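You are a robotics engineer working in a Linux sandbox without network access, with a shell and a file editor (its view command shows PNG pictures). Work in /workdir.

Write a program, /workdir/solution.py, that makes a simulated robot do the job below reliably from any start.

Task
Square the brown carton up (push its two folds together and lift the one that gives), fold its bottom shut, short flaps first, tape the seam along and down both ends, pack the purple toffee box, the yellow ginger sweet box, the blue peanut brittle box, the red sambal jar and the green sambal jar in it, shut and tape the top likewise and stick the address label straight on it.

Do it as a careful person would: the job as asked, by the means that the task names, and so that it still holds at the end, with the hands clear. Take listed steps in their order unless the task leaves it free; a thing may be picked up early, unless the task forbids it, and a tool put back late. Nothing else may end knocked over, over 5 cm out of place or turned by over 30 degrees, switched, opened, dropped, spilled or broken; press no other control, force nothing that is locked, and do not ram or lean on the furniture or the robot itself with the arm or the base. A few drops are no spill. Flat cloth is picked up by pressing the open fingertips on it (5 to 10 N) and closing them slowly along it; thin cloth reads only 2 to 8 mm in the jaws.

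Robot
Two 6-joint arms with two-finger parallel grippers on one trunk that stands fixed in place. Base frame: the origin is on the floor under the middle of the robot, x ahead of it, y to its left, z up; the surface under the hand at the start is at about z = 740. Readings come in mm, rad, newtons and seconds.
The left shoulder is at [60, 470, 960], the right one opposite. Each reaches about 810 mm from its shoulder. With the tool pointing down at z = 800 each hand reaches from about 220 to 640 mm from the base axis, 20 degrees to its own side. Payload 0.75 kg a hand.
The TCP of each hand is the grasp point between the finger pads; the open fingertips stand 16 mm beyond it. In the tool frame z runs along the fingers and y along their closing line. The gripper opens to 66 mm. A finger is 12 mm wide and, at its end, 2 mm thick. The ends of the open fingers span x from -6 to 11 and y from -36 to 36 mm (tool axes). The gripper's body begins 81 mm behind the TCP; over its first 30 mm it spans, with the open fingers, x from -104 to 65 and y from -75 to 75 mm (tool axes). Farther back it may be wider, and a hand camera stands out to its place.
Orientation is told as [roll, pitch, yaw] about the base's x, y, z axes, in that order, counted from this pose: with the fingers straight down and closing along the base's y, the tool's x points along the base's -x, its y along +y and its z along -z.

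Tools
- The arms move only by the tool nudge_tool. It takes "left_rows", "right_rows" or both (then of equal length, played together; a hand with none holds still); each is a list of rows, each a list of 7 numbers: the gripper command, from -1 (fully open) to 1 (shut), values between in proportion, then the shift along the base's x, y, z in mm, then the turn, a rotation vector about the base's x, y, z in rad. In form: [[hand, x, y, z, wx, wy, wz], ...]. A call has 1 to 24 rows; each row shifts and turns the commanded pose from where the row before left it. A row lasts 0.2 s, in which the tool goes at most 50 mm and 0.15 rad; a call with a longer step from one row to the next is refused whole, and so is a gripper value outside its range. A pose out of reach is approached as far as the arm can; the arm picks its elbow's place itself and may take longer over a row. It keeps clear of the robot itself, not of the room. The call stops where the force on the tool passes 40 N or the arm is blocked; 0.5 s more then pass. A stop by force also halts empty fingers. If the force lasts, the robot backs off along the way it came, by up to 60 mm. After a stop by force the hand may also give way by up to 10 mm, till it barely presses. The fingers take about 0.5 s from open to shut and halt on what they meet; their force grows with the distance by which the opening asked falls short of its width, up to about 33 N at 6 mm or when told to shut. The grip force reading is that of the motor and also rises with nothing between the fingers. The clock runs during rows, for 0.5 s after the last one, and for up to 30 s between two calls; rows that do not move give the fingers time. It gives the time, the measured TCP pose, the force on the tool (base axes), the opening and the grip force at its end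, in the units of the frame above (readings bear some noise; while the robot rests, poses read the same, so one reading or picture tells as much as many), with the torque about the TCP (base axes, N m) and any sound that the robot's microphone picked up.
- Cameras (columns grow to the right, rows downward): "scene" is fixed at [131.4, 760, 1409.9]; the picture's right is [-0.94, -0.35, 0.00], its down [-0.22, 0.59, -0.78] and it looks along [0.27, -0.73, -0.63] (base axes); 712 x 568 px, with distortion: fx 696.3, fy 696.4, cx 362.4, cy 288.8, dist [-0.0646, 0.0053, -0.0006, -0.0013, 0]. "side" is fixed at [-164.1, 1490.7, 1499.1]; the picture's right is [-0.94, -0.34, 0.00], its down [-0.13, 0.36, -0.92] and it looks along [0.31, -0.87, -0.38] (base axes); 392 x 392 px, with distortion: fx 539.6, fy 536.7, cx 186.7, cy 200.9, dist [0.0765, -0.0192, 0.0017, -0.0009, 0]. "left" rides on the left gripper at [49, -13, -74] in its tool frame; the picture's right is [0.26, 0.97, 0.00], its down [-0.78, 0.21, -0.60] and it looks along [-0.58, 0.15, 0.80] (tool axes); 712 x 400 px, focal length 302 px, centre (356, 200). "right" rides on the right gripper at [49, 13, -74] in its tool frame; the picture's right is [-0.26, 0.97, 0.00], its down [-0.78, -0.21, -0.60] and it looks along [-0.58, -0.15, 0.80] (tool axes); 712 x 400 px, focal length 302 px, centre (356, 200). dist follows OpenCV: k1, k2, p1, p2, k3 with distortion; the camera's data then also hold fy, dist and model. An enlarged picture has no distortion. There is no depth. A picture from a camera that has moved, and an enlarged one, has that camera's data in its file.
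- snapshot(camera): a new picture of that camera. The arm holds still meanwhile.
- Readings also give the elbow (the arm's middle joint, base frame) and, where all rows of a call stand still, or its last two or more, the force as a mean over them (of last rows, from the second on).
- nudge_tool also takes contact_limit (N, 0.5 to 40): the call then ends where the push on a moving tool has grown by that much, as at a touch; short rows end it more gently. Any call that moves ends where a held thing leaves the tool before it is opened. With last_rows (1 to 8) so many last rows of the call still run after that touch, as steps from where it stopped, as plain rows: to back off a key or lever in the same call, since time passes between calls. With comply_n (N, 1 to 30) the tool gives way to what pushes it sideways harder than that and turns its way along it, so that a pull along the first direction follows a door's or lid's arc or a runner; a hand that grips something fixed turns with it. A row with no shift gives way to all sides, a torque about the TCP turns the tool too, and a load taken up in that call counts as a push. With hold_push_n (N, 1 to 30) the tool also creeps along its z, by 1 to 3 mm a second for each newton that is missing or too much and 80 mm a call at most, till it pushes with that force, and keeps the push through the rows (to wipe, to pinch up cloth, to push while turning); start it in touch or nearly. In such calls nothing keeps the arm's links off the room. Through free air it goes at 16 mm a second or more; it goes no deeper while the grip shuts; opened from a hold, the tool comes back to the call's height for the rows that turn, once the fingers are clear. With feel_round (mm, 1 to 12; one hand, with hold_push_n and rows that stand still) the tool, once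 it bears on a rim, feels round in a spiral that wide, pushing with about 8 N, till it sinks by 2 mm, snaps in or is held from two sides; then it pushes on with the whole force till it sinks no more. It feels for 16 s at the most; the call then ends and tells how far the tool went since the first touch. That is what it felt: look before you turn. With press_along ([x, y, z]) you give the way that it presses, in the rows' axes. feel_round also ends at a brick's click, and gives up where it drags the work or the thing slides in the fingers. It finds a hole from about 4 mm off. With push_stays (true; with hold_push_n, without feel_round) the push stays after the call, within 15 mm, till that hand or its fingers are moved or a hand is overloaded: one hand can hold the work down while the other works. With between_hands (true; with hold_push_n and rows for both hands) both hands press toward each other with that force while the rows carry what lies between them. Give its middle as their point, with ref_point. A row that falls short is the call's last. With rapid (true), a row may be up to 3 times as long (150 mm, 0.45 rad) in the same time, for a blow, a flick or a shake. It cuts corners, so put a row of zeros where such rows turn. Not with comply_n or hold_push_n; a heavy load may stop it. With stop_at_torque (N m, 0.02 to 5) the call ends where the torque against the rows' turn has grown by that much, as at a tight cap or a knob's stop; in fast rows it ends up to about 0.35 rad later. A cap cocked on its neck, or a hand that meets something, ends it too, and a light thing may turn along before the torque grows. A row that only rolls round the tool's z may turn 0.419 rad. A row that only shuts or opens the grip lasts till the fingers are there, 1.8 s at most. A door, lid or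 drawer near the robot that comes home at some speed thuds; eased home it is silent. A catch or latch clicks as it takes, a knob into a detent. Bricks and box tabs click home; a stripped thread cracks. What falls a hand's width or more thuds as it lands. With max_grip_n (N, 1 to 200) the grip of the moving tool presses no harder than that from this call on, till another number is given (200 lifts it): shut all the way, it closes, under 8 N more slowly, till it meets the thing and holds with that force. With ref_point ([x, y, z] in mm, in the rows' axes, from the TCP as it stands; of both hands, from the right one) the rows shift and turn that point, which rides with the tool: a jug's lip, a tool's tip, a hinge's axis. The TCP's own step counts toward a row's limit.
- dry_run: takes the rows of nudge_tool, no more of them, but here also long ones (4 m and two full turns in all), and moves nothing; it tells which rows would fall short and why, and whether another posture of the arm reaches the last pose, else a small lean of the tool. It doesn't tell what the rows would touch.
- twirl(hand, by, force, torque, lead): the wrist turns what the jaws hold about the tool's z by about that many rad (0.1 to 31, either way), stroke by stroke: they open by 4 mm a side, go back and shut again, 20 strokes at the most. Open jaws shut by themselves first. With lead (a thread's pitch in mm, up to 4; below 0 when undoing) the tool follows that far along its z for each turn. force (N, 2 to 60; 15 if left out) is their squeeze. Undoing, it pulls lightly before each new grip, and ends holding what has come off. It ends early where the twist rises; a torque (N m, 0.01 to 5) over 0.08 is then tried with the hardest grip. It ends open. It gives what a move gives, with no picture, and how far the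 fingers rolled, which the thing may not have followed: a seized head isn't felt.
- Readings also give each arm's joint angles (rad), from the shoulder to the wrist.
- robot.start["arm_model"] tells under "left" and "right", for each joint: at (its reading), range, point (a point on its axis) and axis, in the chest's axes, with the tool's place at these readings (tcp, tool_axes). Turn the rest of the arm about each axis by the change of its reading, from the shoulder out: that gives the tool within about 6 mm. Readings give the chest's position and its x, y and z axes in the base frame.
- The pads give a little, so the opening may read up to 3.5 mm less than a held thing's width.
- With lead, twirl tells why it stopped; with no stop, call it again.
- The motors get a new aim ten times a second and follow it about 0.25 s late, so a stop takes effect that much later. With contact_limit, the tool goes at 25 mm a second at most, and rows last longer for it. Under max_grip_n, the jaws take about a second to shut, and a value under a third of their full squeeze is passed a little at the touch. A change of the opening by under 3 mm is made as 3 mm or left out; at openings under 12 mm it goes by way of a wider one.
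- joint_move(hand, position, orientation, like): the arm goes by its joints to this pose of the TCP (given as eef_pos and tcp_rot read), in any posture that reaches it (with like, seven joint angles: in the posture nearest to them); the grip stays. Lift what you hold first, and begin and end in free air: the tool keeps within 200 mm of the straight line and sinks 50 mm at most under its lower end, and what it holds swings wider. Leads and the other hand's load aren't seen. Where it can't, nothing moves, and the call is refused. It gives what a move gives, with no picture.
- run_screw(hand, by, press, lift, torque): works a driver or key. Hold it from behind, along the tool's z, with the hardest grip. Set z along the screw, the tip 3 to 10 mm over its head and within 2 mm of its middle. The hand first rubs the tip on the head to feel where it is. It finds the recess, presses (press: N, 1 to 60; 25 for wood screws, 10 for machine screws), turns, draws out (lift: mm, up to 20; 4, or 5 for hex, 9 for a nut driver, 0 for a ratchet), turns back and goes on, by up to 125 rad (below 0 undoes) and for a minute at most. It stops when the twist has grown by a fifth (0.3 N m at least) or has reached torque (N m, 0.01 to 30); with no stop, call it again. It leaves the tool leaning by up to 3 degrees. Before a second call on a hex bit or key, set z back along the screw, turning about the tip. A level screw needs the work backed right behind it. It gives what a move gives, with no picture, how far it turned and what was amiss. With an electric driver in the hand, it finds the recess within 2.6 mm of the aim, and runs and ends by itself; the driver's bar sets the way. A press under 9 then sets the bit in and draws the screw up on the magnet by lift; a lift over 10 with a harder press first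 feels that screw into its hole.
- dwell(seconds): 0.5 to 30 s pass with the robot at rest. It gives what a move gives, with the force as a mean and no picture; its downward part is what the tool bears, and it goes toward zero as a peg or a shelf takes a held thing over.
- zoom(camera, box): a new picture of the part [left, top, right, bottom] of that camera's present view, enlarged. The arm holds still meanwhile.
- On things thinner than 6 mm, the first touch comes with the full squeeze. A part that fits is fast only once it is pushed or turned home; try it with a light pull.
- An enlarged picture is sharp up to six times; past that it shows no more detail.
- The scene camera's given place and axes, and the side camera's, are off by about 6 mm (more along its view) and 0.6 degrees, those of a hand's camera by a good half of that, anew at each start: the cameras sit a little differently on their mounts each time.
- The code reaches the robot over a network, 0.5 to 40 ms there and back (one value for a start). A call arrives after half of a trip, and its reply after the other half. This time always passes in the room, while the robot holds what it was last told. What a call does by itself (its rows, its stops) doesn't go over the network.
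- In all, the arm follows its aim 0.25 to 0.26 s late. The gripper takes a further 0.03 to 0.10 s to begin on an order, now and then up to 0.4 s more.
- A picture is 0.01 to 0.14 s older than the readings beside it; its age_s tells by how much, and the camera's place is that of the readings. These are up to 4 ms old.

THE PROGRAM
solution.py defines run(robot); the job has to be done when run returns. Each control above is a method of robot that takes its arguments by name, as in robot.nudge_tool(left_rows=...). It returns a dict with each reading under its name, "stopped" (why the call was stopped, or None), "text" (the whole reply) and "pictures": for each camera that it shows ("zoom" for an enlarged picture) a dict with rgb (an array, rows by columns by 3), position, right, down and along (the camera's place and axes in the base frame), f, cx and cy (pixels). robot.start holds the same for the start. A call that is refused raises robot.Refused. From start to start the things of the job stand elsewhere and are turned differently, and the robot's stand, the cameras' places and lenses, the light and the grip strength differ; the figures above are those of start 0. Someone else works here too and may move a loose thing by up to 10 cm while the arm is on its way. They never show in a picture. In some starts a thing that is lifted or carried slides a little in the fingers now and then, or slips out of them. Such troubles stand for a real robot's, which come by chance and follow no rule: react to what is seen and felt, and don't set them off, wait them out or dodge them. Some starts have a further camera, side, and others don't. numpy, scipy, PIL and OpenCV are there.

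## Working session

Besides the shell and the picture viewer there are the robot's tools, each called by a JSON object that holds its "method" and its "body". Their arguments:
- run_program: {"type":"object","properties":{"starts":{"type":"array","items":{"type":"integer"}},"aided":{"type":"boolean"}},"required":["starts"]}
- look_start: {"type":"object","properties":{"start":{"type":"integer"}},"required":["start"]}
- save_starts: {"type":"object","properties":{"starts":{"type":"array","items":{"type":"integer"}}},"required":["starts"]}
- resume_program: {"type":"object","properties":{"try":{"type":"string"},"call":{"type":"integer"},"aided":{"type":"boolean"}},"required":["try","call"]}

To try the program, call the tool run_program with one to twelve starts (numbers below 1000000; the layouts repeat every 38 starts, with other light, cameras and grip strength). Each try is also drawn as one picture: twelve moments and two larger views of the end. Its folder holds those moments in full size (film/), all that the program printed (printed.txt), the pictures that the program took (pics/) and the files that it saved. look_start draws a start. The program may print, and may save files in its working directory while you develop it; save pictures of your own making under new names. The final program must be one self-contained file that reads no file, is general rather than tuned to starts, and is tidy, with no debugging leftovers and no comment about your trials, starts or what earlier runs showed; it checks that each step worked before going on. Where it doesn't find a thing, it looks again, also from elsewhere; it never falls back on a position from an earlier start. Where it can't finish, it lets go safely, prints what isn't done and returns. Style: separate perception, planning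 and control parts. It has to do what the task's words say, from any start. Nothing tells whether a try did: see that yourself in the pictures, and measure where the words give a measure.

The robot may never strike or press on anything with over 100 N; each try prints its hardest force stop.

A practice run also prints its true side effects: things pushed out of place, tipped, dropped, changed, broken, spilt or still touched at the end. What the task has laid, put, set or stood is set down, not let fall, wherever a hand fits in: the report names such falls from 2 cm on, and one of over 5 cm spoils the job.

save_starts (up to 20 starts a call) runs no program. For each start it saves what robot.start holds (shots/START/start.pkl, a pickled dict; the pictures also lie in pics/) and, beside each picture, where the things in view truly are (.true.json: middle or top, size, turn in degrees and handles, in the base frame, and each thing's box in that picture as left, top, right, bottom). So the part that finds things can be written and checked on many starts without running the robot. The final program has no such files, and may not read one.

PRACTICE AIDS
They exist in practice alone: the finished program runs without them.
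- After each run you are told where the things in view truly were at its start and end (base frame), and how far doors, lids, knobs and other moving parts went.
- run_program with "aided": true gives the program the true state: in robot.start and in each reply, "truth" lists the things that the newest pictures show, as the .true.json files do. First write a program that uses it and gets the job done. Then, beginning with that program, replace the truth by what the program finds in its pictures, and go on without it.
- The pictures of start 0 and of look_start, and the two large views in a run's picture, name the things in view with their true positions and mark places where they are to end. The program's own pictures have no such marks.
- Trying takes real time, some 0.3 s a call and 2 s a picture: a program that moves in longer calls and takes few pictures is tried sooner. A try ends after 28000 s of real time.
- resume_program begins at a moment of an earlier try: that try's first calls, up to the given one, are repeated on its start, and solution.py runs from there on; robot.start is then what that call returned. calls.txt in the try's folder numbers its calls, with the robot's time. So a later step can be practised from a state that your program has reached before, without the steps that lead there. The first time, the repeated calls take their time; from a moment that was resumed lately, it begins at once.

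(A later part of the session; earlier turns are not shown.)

```bash
cd /workdir; cat src/58_move.py; cat src/56_tape.py
```

```text
    def squeeze(self, clamp, poses, pitches, newtons):
        """Moves the carton through poses while the hands press against it."""
        n = poses[-1][1][:, 1]
        self.rig.follow({self.left: [clamp.left(pose, pitch) for pose, pitch in zip(poses, pitches)],
                         self.right: [clamp.right(pose) for pose in poses]},
                        20, brace={self.left: -n * newtons, self.right: n * newtons}, learn=False)
        DEV.cl(poses[-1])
        if abs((self.left.where - self.right.where) @ n - 2 * (HALF_WIDTH + BOARD + 3)) > 18:
            raise Slip("the carton is not between the hands")

    def take_carton(self, clamp, pose, pitch):
        rig, left, right = self.rig, self.left, self.right
        left.open_to(66)
        right.open_to(0)
        for arm, before in ((left, clamp.left(pose, pitch, 25)), (right, clamp.right(pose, 25))):
            rig.go(arm, best_way(arm, [(0, [before], None)])[2], self.place.obstacles(), 15)
        rig.settle(left, right, within=3.5, tries=2)
        rig.follow({left: [clamp.left(pose, pitch)], right: [clamp.right(pose)]}, 10, learn=False)
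        self.squeeze(clamp, [pose], [pitch], 10)

    def leave_carton(self, across):
        self.rig.follow({arm: [shifted(arm.aim, -across * arm.sign * away) for away in (2, 25)] for arm in self.rig.arms}, 10, learn=False)

    def slide_carton(self, point, yaw, newtons):
        """Slides the carton over the table between the hands until it is seen at its place."""
        for more in (0, 4, 7, 9):
            carton = self.place.carton
            start = level_pose(carton.centre, carton.axes[:, 1])
            end = at_height(point, carton.centre[2]), rot_z(yaw)
            if norm(start[0] - end[0]) < 20 and norm(rotvec(end[1] @ start[1].T)) < 6 * DEG:
                return
            clamp, way = Clamp(-45, 14 if carton.centre[2] < TABLE + 80 else -14), [blend(start, end, t / 6) for t in range(1, 7)]
            with contextlib.suppress(Slip, Touch):
                self.take_carton(clamp, start, 42)
                for part in (way[:3], way[3:]):
                    self.squeeze(clamp, part, [42] * 3, newtons + more)
                    carton.centre, carton.axes = chained(part[-1], chained(inverse(start), carton.pose))
                    start = part[-1]
            self.leave_carton(start[1][:, 1])
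            self.watch()
            self.see_carton(reach=20)
        raise Trouble("the carton could not be slid to its place")

    def roll_carton(self):
        """Lifts the carton about its centre of weight and turns it toward upright; looks how it hangs before it sets it down."""
        carton, clamp = self.place.carton, Clamp(0, 0)
        grip, across, high = carton.at(*BALANCE), carton.axes[:, 1], PACK_PLACE + Z * 192
        roll = 0.0 if carton.axes[2, 2] < -0.5 else np.pi / 2
        end = roll - carton.roll if roll else np.pi

        def move(points, rolls):
            self.squeeze(clamp, [level_pose(p, across, r) for p, r in zip(points, rolls)], rolling_pitch(rolls), 17)

        self.take_carton(clamp, level_pose(grip, across, roll), rolling_pitch(roll))
        move([at_height(grip, high[2])], [roll])
        across = heading(PACK_YAW + np.pi / 2)
        for rolls in np.split(np.linspace(roll, end, 13)[1:], 4):
            move([high] * 3, rolls)
        carton.centre, carton.axes = placed(high, rot_z(PACK_YAW), BALANCE)
        hanging = carton.swung(self.eyes.look_all())
        DEV.say('hangs', hanging.roll / DEG, hanging.share, hanging.at(*BALANCE) - high)
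        if hanging.score <= 0:
            raise Slip("the carton is not between the hands")
        self.place.carton, last = way_to_rest(hanging, end)
        rolls = np.linspace(end, last, int(abs(last - end) / 0.25) + 2)
        move([high] * len(rolls), rolls)
        low = high + Z * (self.place.carton.at(*BALANCE) - hanging.at(*BALANCE))
        move([low + Z * 20], [last])
        move([low + Z * 8, low - Z * 3], [last] * 2)

    def turn_over(self):
        """Turns the carton onto its taped bottom."""
        self.slide_carton(PACK_PLACE, PACK_YAW, 11)
        carton = self.place.carton
        carton.axes, carton.corner = carton.axes @ rot_y(np.pi), np.pi - carton.corner
        carton.upper, carton.lower = carton.lower, carton.upper
        for _ in range(4):
            with contextlib.suppress(Slip, Touch):
                self.roll_carton()
            self.leave_carton(carton.axes[:, 1])
            self.watch()
            views = self.eyes.look_all()
            carton = self.see_carton([self.place.carton.resting(k * np.pi / 2) for k in (0, 1, -1)], views, reach=20)
            carton = self.place.carton = carton.right_way_up(views)
            if carton.axes[2, 2] > 0.9:
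                return self.slide_carton(PACK_PLACE, PACK_YAW, 11)
        raise Trouble("the carton could not be turned over")

    def bring_back(self):
        """Slides the packed carton to where the hands can shut and tape it."""
        self.watch()
        self.see_carton()
        self.slide_carton(self.work, WORK_YAW, 15)

    def grip_gun(self, seat):
        """Shuts the fingers on the tape gun's handle, so that it has this seat; returns the tool's pose, or None if it missed."""
        rig, right, gun = self.rig, self.right, self.place.gun
        right.open_to(66)
        at, before = chained(gun.pose, inverse(seat)), gun.place
        rig.go(right, best_way(right, [(0, [shifted(at, Z * 75), at], None)])[2], self.place.obstacles(), 20)
        rig.settle(right, within=4, tries=1)
        if not gun.locate([self.eyes.look("right"), self.eyes.look("scene")]):
            return self.find_again(gun, right)
        if norm(gun.place - before) > 12:
            return None
        at = chained(gun.pose, inverse(seat))
        rig.line({right: shifted(at, Z * 30)})
        rig.settle(right, within=2.5, tries=2)
        rig.line({right: at}, 15)
        rig.settle(right, within=2, tries=2)
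        rig.set_fingers({right: 0})
        DEV.say('gun', right.width, right.miss)
        if abs(right.width - 23) < 4:
            return at
        self.let_gun_go(at)

    def let_gun_go(self, at):
        self.rig.set_fingers({self.right: 66})
        self.rig.line({self.right: shifted(at, Z * 75)})

    def shift_gun(self, shift):
        """Moves the tape gun a little with the upright hand, which needs less room than the leaning one."""
        rig, right, gun = self.rig, self.right, self.place.gun
        at = self.grip_gun(chained((0 * Z, rot_z(np.pi)), gun_seat(0.0, 8)))
        if at:
            rig.follow({right: [shifted(at, shift * share + Z * 4) for share in (0, 0.5, 1)] + [shifted(at, shift)]}, 6)
            rig.settle(right, within=3, tries=2)
            gun.place, self.gun_shift = gun.place + shift, self.gun_shift + shift
            self.let_gun_go(shifted(at, shift))

    def take_gun(self):
        """Takes hold of the tape gun; where it lies too near the robot's stand for that, shifts it first."""
        for _ in range(6):
            room = hand_clearance(chained(self.place.gun.pose, inverse(gun_seat(40 * DEG))), 66, STAND)
            if room < 8:
                self.shift_gun(X * (16 - room))
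            elif self.grip_gun(gun_seat(40 * DEG)):
                self.gun_hand = GunHand(self.right, gun_seat(46 * DEG))
                return
        raise Trouble("the tape gun could not be picked up")

    def put_gun_back(self):
        rig, right, gun = self.rig, self.right, self.place.gun
        at = self.gun_hand.lying(gun)
        rig.go(right, best_way(right, [(0, [shifted(at, Z * 65), at], None)])[2], self.place.obstacles(gun), 20, 25)
        rig.line({right: shifted(at, Z * 25)}, 20)
        rig.settle(right, within=4, tries=1)
        rig.line({right: shifted(at, -Z * 3)}, 8)
        right.unload()
        rig.follow({right: [at]})
        self.let_gun_go(at)

    def use_gun(self, bare):
        """Picks the tape gun up, makes a pass with it and puts it back. If it slips out, it is picked up anew."""
        rig, right, gun, home = self.rig, self.right, self.place.gun, None
        for _ in range(3):
            self.take_gun()
            gun.place, gun.yaw = home = home or (gun.place, gun.yaw)
            try:
                rig.line({right: shifted(right.aim, Z * 75)}, 15)
                if bare:
                    self.lay_tape(bare)
                bare = []
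                return self.put_gun_back()
            except Slip:
                gun.place = at_height(right.where, TABLE)
                self.let_gun_go(right.now)
                self.find_again(gun, right)
        raise Trouble("the tape gun does not stay in the hand")

    def bring_gun(self):
        """Holds the gun over the far end of the carton and looks where its roller is."""
        rig, right, gun, carton = self.rig, self.right, self.place.gun, self.place.carton
        start = GunHand(right, gun_seat(46 * DEG)).rolling(carton, 175, 80, -18)
        rig.go(right, best_way(right, [(0, [start], None)], tolerance=0.5)[2], self.place.obstacles(gun), 20, 25)
        rig.settle(right, within=5, tries=1)
        views = self.eyes.look_all()
        seat = find_gun_seat(gun, views, right.now)
        carton = self.place.carton = self.see_carton(views=views).on_seam(views[1])
        aside = find_roller(views[1], chained(right.now, seat), carton.axes[:, 1:])[0]
        self.gun_hand = GunHand(right, shifted(seat, right.now[1].T @ carton.axes[:, 1] * aside))
        DEV.seen()
        DEV.tp('bring')

    def anchor(self):
        rig, left = self.rig, self.left
        left.open_to(0)
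        rig.go(left, best_way(left, [(0, [shifted(anchor_pose(self.place.carton), Z * 30)], None)])[2], self.place.obstacles(), 15)
        press_beside_seam(rig, self.place.carton)

    def lay_tape(self, bare):
        for _ in range(3):
            self.bring_gun()
            taping = Taping(self.rig, self.place.carton, self.gun_hand, bare)
            try:
                return taping.run()
            except Astray:
                taping.lift()
        raise Trouble("the tape gun does not stay on the carton")

    def see_tape(self):
        """The faces on which tape is missing."""
        rig, carton, obstacles = self.rig, self.place.carton, self.place.obstacles()
        for arm, end in ((self.left, -1), (self.right, 1)):
            arm.open_to(66)
            rig.go(arm, best_way(arm, end_viewing_ways(arm, carton, end), obstacles, wanted=25)[2], obstacles, 20)
        rig.wait(0.5)
        views = self.eyes.look_all()
        return self.see_carton(views=views).bare_faces(*views[1:])
```

```bash
cd /workdir; cat src/32_hands.py; cat src/24_carton.py
```

```text
class FoldHands:
    """Poses of the two hands at the folds of the flat carton; u runs from the left fold to the right one.

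    The right hand leans so that its outer fingertip is `bite` lower than the inner one, which lies on the carton.
    """

    GAP = 30

    def __init__(self, left, right, blank, bite):
        self.left, self.right = left, right
        self.u = heading(BLANK_YAW + wrap(blank.yaw - BLANK_YAW, np.pi))
        self.v, self.steep = cross(Z, self.u), np.arccos(bite / self.GAP) / DEG
        left.point = vec(2.5, -2 * np.sign(self.stop(Z)[1][:, 1] @ self.u), 16)
        right.point = vec(2.5, self.GAP / 2 * np.sign(self.lifter(Z)[1][:, 1] @ self.u), 16)

    def stop(self, point, slope=52):
        return placed(point, frame(mix(self.u, -Z, slope * DEG), x=-self.v), self.left.point)

    def lifter(self, point, slope=None, lean=0):
        axes = frame(mix(-self.u, -Z, (slope or self.steep) * DEG), x=-self.v)
        return placed(point, rot(self.u * lean * DEG) @ axes, self.right.point)

    def on_arc(self, hinge, degrees, more=0):
        return self.lifter(hinge + mix(self.u, Z, degrees * DEG) * (2 * HALF_WIDTH + more),
                           np.interp(degrees, (45, 90), (72, 83)), np.interp(degrees, (90, 135), (0, -18)))


def flap_carrying(carton, point):
    """The pose that pinches the open carton's back flap, and the path from there that stands the carton at the point."""
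    s, tipped, turn = carton.axes[:, 0], np.arccos(min(1.0, carton.axes[2, 2])), wrap(WORK_YAW - carton.yaw)
    hinge, onward, normal = carton.flap(3, 0.0)
    grasp, path = (hinge + onward * 64 + normal * BOARD / 2 - s * 35, frame(mix(-onward, s, 37 * DEG), x=-s)), []
    for t in np.linspace(0, 1, 16)[1:]:
        lean = np.interp(t, (0.1, 0.75), (tipped, 0))
        height = (HALF_WIDTH + BOARD) * np.sin(lean) + (HALF_HEIGHT + FLAP) * np.cos(lean) + np.interp(t, (0, 0.1, 0.75, 1), (0, 30, 30, 14))
        centre = at_height(carton.centre + (point - carton.centre) * t, TABLE + height)
        turning = rot_z(np.interp(t, (0.4, 1), (0, turn))) @ rot(s * (lean - tipped))
        path.append(shifted(turned(grasp, turning, carton.centre), centre - carton.centre))
    return grasp, path


class FlapHand:
    """Poses in which a fingertip lies on the outer face of one of the carton's upper flaps.

    `stances` tells, for some angles of the flap, how far the hand leans outward and along the hinge. With a gap,
    the flap begins between the fingers; without, the shut fingers push with their edge.
    """

    def __init__(self, arm, carton, k, gap, offset, stances, flip=1):
        self.arm, self.carton, self.k, self.gap, self.offset, self.flip = arm, carton, k, gap, offset, flip
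        self.stances, self.degrees = np.transpose(stances), carton.upper[k] / DEG - 12
        self.radii = (0, 90), (66, 66)

    def pose(self, degrees, radius=None, lean=None):
        hinge, onward, normal = self.carton.flap(self.k, degrees * DEG)
        _, outward, along = self.carton.side(self.k)
        usual, slant = (np.interp(degrees, self.stances[0], row) for row in self.stances[1:])
        down = -Z - outward * np.tan((usual if lean is None else lean) * DEG) - along * np.tan(slant * DEG)
        spot = hinge + onward * (radius or np.interp(degrees, *self.radii)) + normal * BOARD + along * self.offset
        if self.gap:
            return placed(spot, frame(down, y=outward * self.flip), vec(2.5, self.flip * self.gap / 2, 16))
        return placed(spot, frame(down, x=-outward), vec(np.interp(degrees, (50, 100), (10, -5)), 0, 16))

    def resistance(self, degrees):
        """The force that the hand has to exert."""
        return -self.carton.flap(self.k, degrees * DEG)[2] * (4.5 if self.k in SHORT else 7.0)



class GunHand:
    """Poses of the tool that holds the tape gun."""

    BALLS = np.array([(20, 0, 29, 45), (35, 9, 29, 56), (-110, -17, 29, 22), (-145, -17, 29, 18), (100, -25, 29, 35), (141, -50, 29, 28)])

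    def __init__(self, arm, seat):
        self.seat = seat
        arm.hold(np.c_[seat[0] + self.BALLS[:, :3] @ seat[1].T, self.BALLS[:, 3]], 4.6, seat[0] + seat[1] @ ROLLER)

    def lying(self, gun):
        return chained(gun.pose, inverse(self.seat))

    def rolling(self, carton, along, up, degrees):
        """The roller is over the seam's line, and the gun points down, turned by `degrees` toward the far end."""
        s = carton.axes[:, 0]
        x, y = mix(-Z, s, degrees * DEG), mix(s, Z, degrees * DEG)
        return chained(placed(carton.at(along, 0, up), np.column_stack([x, y, cross(x, y)]), ROLLER), inverse(self.seat))


def anchor_pose(carton):
    """Where the shut left fingers hold the carton down and leave the seam free."""
    s, n = carton.axes[:, 0], carton.axes[:, 1]
    return placed(carton.at(-45, 60, TOP), frame(-Z - n * 0.85 + s * 0.25, y=n), TIP)


class Clamp:
    """Poses in which the hands squeeze the long walls: two fingertips of the left hand against one of the right."""

    def __init__(self, along, up):
        self.spot = vec(along, 0, up)

    def left(self, pose, pitch, away=0.0):
        centre, axes = pose
        n = axes[:, 1]
        return placed(centre + axes @ self.spot + n * (HALF_WIDTH + BOARD + 3 + away),
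                      frame(mix(-n, -axes[:, 2], pitch * DEG), y=-axes[:, 0]), TIP)

    def right(self, pose, away=0.0):
        centre, axes = pose
        n = axes[:, 1]
        return placed(centre + axes @ self.spot - n * (HALF_WIDTH + BOARD + 3 + away),
                      frame(mix(mix(n, cross(Z, n), 22 * DEG), -Z, 40 * DEG), x=cross(Z, n)), TIP)


def level_pose(point, across, roll=0.0):
    """A frame at the point whose y is `across`, with its far end turned up by the roll."""
    return point, frame(Z, y=across) @ rot_y(-roll)


def rolling_pitch(roll):
    """How far the left hand leans while it rolls the carton: hardly, so that its pads bear, until it has to keep off the table."""
    return np.interp(roll, (2.2, np.pi), (5, -18))


def way_to_rest(carton, roll):
    """The carton's rest, upright if can be, that the hands reach from their present roll; and their roll there."""
    for rest in np.array((0, 180, 90, -90)) * DEG:
        beyond = wrap(roll + rest - carton.roll - np.pi / 2)
        if abs(beyond) < 130 * DEG and (rest or abs(beyond) > 38 * DEG):
            return carton.resting(rest), np.pi / 2 + np.clip(beyond, -110 * DEG, 110 * DEG)


FLOOR = TABLE + 2 * BOARD


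class Slot:
    """A place in the carton. The hand is too wide to come down upright beside a wall.

    So it leans toward the middle: along the seam by the way it has taken the thing, and across it by tilting the
    thing, which rocks back when it is let go. It comes down `spare` beyond the place, with its camera toward `facing`.
    """

    def __init__(self, along, across, tilt, lean, spare, facing, on=None):
        self.along, self.across, self.tilt, self.lean = along, across, tilt * DEG, lean * DEG
        self.spare, self.facing, self.on = spare, facing, on

    def way(self, carton, thing, held, level, aside=0.0):
        """Tool poses above the carton, on its floor before the place, and at the place."""
        s, n = carton.axes[:, 0], carton.axes[:, 1]
        axes = rot_z(carton.yaw) @ held[1].T
        axes = axes if axes[:, 0] @ s * self.facing > 0 else rot_z(np.pi) @ axes
        height = (thing.size[1] * np.sin(self.tilt) + thing.size[2] * np.cos(self.tilt)) / 2
        middle, tilt = at_height(carton.at(self.along, self.across, 0), level + height), s * self.tilt * np.sign(self.across)
        at = placed(middle, rot(tilt) @ axes, held[0] + held[1][:, 2] * thing.size[2] / 2)
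        offset = s * self.spare + n * (aside - (at[0] - at[1][:, 2] * 85 - carton.centre) @ n)
        above = shifted(turned(at, rot(-tilt * 0.8), middle), offset + Z * (205 + FLOOR - level))
        return [above] + [shifted(at, offset + Z * lift) for lift in (120, 22, 7)] + [shifted(at, Z * 3), at]


SLOTS = {"red": Slot(-87, 37, 22, 24, 8, -1), "green": Slot(-87, -37, 22, 24, 8, -1), "purple": Slot(-2, 30, 19, 0, 12, 1),
         "blue": Slot(0, -42, 24, 0, 12, 1), "yellow": Slot(-12, 40, 22, 0, 0, -1, "purple")}


class LabelHand:
    """Poses of the tool that pinches one end of the label, which hangs from the fingertips by its free length."""

    PITCH, DROOP, BITE, FREE = 35 * DEG, 12 * DEG, 12.0, 102.0

    def __init__(self, turn, flip):
        self.axes = frame(mix(X, -Z, self.PITCH), y=Z * flip) @ rot_y(turn * DEG)

    def pose(self, tip, onward, steeper=0):
        return placed(tip, frame(Z, x=onward) @ rot_y(steeper * DEG) @ self.axes, TIP)

    def taking(self, label, onward):
        at = self.pose(label.place + Z * (label.size[2] + 3) - onward * (label.size[1] / 2 - self.BITE), onward)
        return [shifted(at, -onward * 35), at]

    def laying(self, end, onward):
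        """From above the place, by way of the free end's first touch at `end`, until the label lies flat."""
        arc = [end + mix(-onward, Z, angle) * (self.FREE - 2) for angle in np.linspace(self.PITCH + self.DROOP, 3 * DEG, 7)]
        return [self.pose(tip, onward) for tip in [arc[0] + Z * 40, arc[0] + Z * 12] + arc]

    def load(self):
        return np.array([(*(TIP + self.axes.T @ (mix(X, -Z, self.PITCH + self.DROOP) * r)), 40) for r in (30, 80)])


def label_ways(place):
    """Ways, as (cost, [before, at], hand), to the end of the label that sticks out of the feeder."""
    return [(abs(turn) / 25, hand.taking(place.label, place.behind_label()), hand) for turn in (0, 15, -15, 30, -30)
            for flip in (1, -1) for hand in [LabelHand(turn, flip)]]


WORK_PLACES = [vec(x, y, TABLE) for x, y in ((405, -90), (390, -80), (375, -70), (390, -45), (372, -45), (360, -25))]
WORK_YAW = -38 * DEG


def choose_work_place(place):
    """The first place for shutting the carton at which the tape gun and the hand that takes the label have room."""
    def room(point):
        carton = Carton(point + Z * (HALF_HEIGHT + BOARD), rot_z(WORK_YAW), np.pi / 2).changed(upper=np.pi / 2, lower=np.pi / 2)
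        gun = np.array([carton.at(along, across, -20) for along in (124, 170, 215) for across in (-40, 0, 40)])
        hand = max(min(hand_clearance(pose, 40, [carton]) for pose in poses) for _, poses, _ in label_ways(place))
        return min(place.feeder().distance(gun).min(), hand - 15, 15)

    return max(WORK_PLACES, key=room)



FOLD_ZONE = Block((395, 0, TABLE), (310, 520, 400))


def way_out_for_gun(place):
    """The least shift that takes the tape gun away from the flat carton's right fold and not against anything else."""
    gun = place.gun
    points = np.vstack([*gun.layers[0][0], drum(ROLLER, 2 * ROLLER_RADIUS, 48)]) @ rot_z(gun.yaw).T + gun.place
    others = [other for other in (place.feeder(), place.clutter) if other is not None]

    def cost(shift):
        room = min(other.distance(points + shift).min() for other in others)
        return norm(shift) + 3 * max(0, -FOLD_ZONE.distance(points + shift).min()) + 10 * max(0, 15 - room) * shift.any()

    return min((vec(x, y, 0) for x in range(-40, 41, 20) for y in range(0, -200, -10)), key=cost)
BOARD, HALF_LENGTH, HALF_WIDTH, HALF_HEIGHT, FLAP = 3.7, 120.0, 85.0, 50.5, 85.0
END, TOP = HALF_LENGTH + BOARD, HALF_HEIGHT + 2.5
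SHORT, LONG = (0, 1), (2, 3)
BALANCE = vec(0, 0, 14)
CARD_LIKING = liking(card=1, orange=0.3, red=0, yellow=0, purple=0, green=0, blue=-0.3, other=-0.3)
ACROSS_TAPE = np.arange(-66, 66.1, 2.0)


def redness(view, grid):
    """For each row of points across a seam, how much redder its middle is than its sides, as tape makes it."""
    rgb = view.rgb_at(grid).astype(np.float32) + 5
    red = np.ma.masked_array(np.log(rgb[..., 0] / rgb[..., 1]), ~np.isin(view.colours_at(grid), (CARD, ORANGE, OTHER)))
    middle, beside = (np.ma.median(red[:, part], axis=1) for part in (abs(ACROSS_TAPE) < 13, abs(ACROSS_TAPE) > 37))
    return (middle - beside).filled(0)


class Carton:
    """The carton as twelve boards. Its x runs along the seam and its z toward the flaps that count as upper.

    Sides 0 and 1 are the short ones at -x and +x, sides 2 and 3 the long ones at -y and +y. `corner` is the
    angle from x to the short walls. A flap's angle is 0 when it is in line with its wall and 90 degrees when shut.
    """

    def __init__(self, centre, axes, corner):
        self.centre, self.axes, self.corner = centre, axes, corner
        self.upper, self.lower = np.zeros(4), np.zeros(4)
        self.score = self.share = 0.0

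    @property
    def yaw(self):
        return np.arctan2(self.axes[1, 0], self.axes[0, 0])

    @property
    def pose(self):
        return self.centre, self.axes

    def at(self, along, across, up):
        return self.centre + self.axes @ vec(along, across, up)

    def side(self, k):
        """The middle of a wall's inner face, its outward normal and the direction along it."""
        sign, long, short = 2 * (k % 2) - 1, self.axes[:, 0], self.axes @ heading(self.corner)
        if k in SHORT:
            return self.centre + long * sign * HALF_LENGTH, cross(short, self.axes[:, 2]) * sign, short
        return self.centre + short * sign * HALF_WIDTH, self.axes[:, 1] * sign, long

    def flap(self, k, angle, end=1):
        """The middle of a flap's hinge, the direction to its free edge and the normal of its outer face."""
        middle, outward, _ = self.side(k)
        up = self.axes[:, 2] * end
        return middle + up * (HALF_HEIGHT - 3.5 * (k in SHORT)), mix(up, -outward, angle), mix(outward, up, angle)

    def boards(self):
        """The middles of the boards, their axes (as rows) and their sizes."""
        boards = []
        for k in range(4):
            middle, outward, along = self.side(k)
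            span = 2 * (HALF_WIDTH if k in SHORT else HALF_LENGTH)
            boards.append((middle + outward * BOARD / 2, (along, self.axes[:, 2], outward), (span, 2 * HALF_HEIGHT, BOARD)))
            for end, angles in ((1, self.upper), (-1, self.lower)):
                hinge, onward, normal = self.flap(k, angles[k], end)
                boards.append((hinge + onward * FLAP / 2 + normal * BOARD / 2, (along, onward, normal),
                               (span - 12 * (k in SHORT), FLAP, BOARD)))
        return (np.array(part) for part in zip(*boards))

    def parts(self):
        middles, axes, sizes = self.boards()
        return middles[:, None] + (box_corners(1.0)[None] * sizes[:, None]) @ axes

    def distance(self, points):
        middles, axes, sizes = self.boards()
        beyond = np.abs(np.einsum("bij,bnj->bni", axes, points[None] - middles[:, None])) - sizes[:, None] / 2
        return (np.linalg.norm(np.maximum(beyond, 0), axis=2) + np.minimum(beyond.max(axis=2), 0)).min(axis=0)

    def changed(self, shift=(0, 0, 0), turn=0.0, corner=0.0, upper=0.0, lower=0.0):
        other = Carton(self.centre + shift, rot_z(turn) @ self.axes, self.corner + corner)
        if abs(self.axes[2, 1]) > 0.9:
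            other.centre = at_height(other.centre, TABLE + BOARD + HALF_WIDTH * np.sin(other.corner))
        other.upper, other.lower = self.upper + upper, self.lower + lower
        return other

    def fitted(self, views, corner=False, flaps=(), reach=12.0):
        """The carton moved on the table, and bent where that is asked for, until its outline suits the views."""
        evidence, flaps = Evidence(views, CARD_LIKING), list(flaps)

        def variant(values):
            upper, values = np.zeros(4), np.r_[values, np.zeros(5)]
            upper[flaps] = values[3 + corner:][:len(flaps)]
            return self.changed(flat(values), values[2], values[3] * corner, upper)

        values = best_values(lambda v: evidence.score(variant(v).parts()), np.zeros(3), (reach, reach, reach / 120))
        steps = np.r_[4, 4, 0.03, [0.08] * corner, [0.15] * len(flaps)]
        if len(steps) > 3:
            values = best_values(lambda v: evidence.score(variant(v).parts()), np.r_[values, 0 * steps[3:]], steps, 5.0, 3)
        return variant(values).rated(evidence)

    def rated(self, evidence):
        pixels, self.share = evidence.support(self.parts())
        self.score = evidence.score(self.parts()) * (pixels > 3000 and self.share > 0.85)
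        return self

    def rolled(self, angle, about, shift=0.0):
        """The carton with its far end turned up by the angle."""
        other = self.changed()
        other.centre, other.axes = shifted(turned(self.pose, rot(-self.axes[:, 1] * angle), about), shift)
        return other

    @property
    def roll(self):
        """The angle by which the far end has been turned up from upright."""
        return np.arctan2(self.axes[:, 2] @ cross(Z, self.axes[:, 1]), self.axes[2, 2])

    def resting(self, roll):
        """The carton on the table at this roll."""
        other = self.rolled(roll - self.roll, self.at(*BALANCE))
        other.centre[2] += TABLE - other.parts()[..., 2].min()
        return other

    def settled(self, lying):
        """The open carton on the table, on a long wall or on its lower flaps."""
        height = BOARD + HALF_WIDTH if lying else FLAP + HALF_HEIGHT
        return Carton(at_height(self.centre, TABLE + height), rot_z(self.yaw) @ rot(X * lying * np.pi / 2), self.corner)

    def swung(self, views):
        """The carton that hangs between the hands, turned until its outline suits the views."""
        evidence, along = Evidence(views, CARD_LIKING), cross(self.axes[:, 1], Z)

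        def variant(values):
            return self.rolled(values[0], self.at(*BALANCE), along * values[1] + Z * values[2])

        def score(values):
            return evidence.score(variant(values).parts())

        start = max((vec(angle * DEG, 0, 0) for angle in range(0, 360, 10)), key=score)
        return variant(best_values(score, start, (0.1, 5, 5), 30.0)).rated(evidence)

    def holds(self, thing, view):
        """Tells whether a view from above shows the thing's colour through the opening.

        In the brown light within, yellow is told only by its hue against that of the card.
        """
        window, mask = view.outline(np.array([slab(Z * HALF_HEIGHT, (2 * HALF_LENGTH - 10, 2 * HALF_WIDTH - 10, 0))]) @ self.axes.T + self.centre)
        colours = view.colours[window][mask > 0]
        seen = colours == thing.colour
        if thing.colour == YELLOW and CARD in colours:
            hue, strength, value = (part[window][mask > 0] for part in hues(view.rgb))
            seen |= (hue > np.median(hue[colours == CARD]) + 5) & (hue < 68) & (strength > 150) & (value > 60)
        DEV.say('holds', seen.sum())
        return seen.sum() > 300

    def grid(self, along, across, up):
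        """Points of the carton's frame in rows and columns; one of the coordinates is a single number."""
        return self.centre + np.stack(np.meshgrid(along, across, up, indexing="ij"), -1).squeeze() @ self.axes.T

    def bare_faces(self, near, far):
        """Where views of the two ends show no tape: on the near wall (-1), the top (0) or the far wall (1)."""
        top = np.max([redness(view, self.grid(np.arange(-108, 109, 6.0), ACROSS_TAPE, TOP)) for view in (near, far)], axis=0)
        walls = {end: redness(view, self.grid(END * end, ACROSS_TAPE, vec(14, 18, 32, 36)).swapaxes(0, 1))
                 for end, view in ((-1, near), (1, far))}
        DEV.say('tape', np.round(top * 100).astype(int), {k: np.round(v * 100) for k, v in walls.items()})
        return [face for face, red in {0: top, **walls}.items() if np.maximum(red[1:], red[:-1]).min() < 0.06]

    def right_way_up(self, views):
        """Upright and upside down, the carton with a taped bottom has the same outline; the tape tells them apart."""
        if abs(self.axes[2, 2]) < 0.9:
            return self
        bottom = self.resting(np.pi).grid(np.arange(-108, 109, 6.0), ACROSS_TAPE, -TOP)
        DEV.say('twin', [round(np.median(redness(view, bottom)), 2) for view in views])
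        return self.resting(np.pi * (max(np.median(redness(view, bottom)) for view in views) > 0.075))

    def on_seam(self, view):
        """The carton moved sideways and turned so that its seam is where a view from close above shows it."""
        along, across = np.arange(-100, 116, 2.0), np.arange(-36, 36, 0.5)
        grid = self.grid(along, across, TOP)
        shade = np.log(view.rgb_at(grid).mean(axis=2) + 10)
        card = np.isin(view.colours_at(grid), (CARD, ORANGE))
        ridge = np.minimum(np.roll(shade, 7, 1), np.roll(shade, -7, 1)) - shade
        ridge = cv2.blur(np.clip(ridge, 0, 0.5) * np.roll(card, 9, 1) * np.roll(card, -9, 1), (3, 1))
        lines = [(offset, slope) for offset in np.arange(-16, 16, 0.5) for slope in np.arange(-0.1, 0.1, 0.004)]
        scores = [ridge[np.arange(len(along)), np.searchsorted(across, offset + slope * along - 0.25)].mean() for offset, slope in lines]
        offset, slope = lines[int(np.argmax(scores))]
        DEV.say('seam', offset, slope / DEG, max(scores))
        return self.changed(self.axes[:, 1] * offset, slope) if max(scores) > 0.05 else self
```

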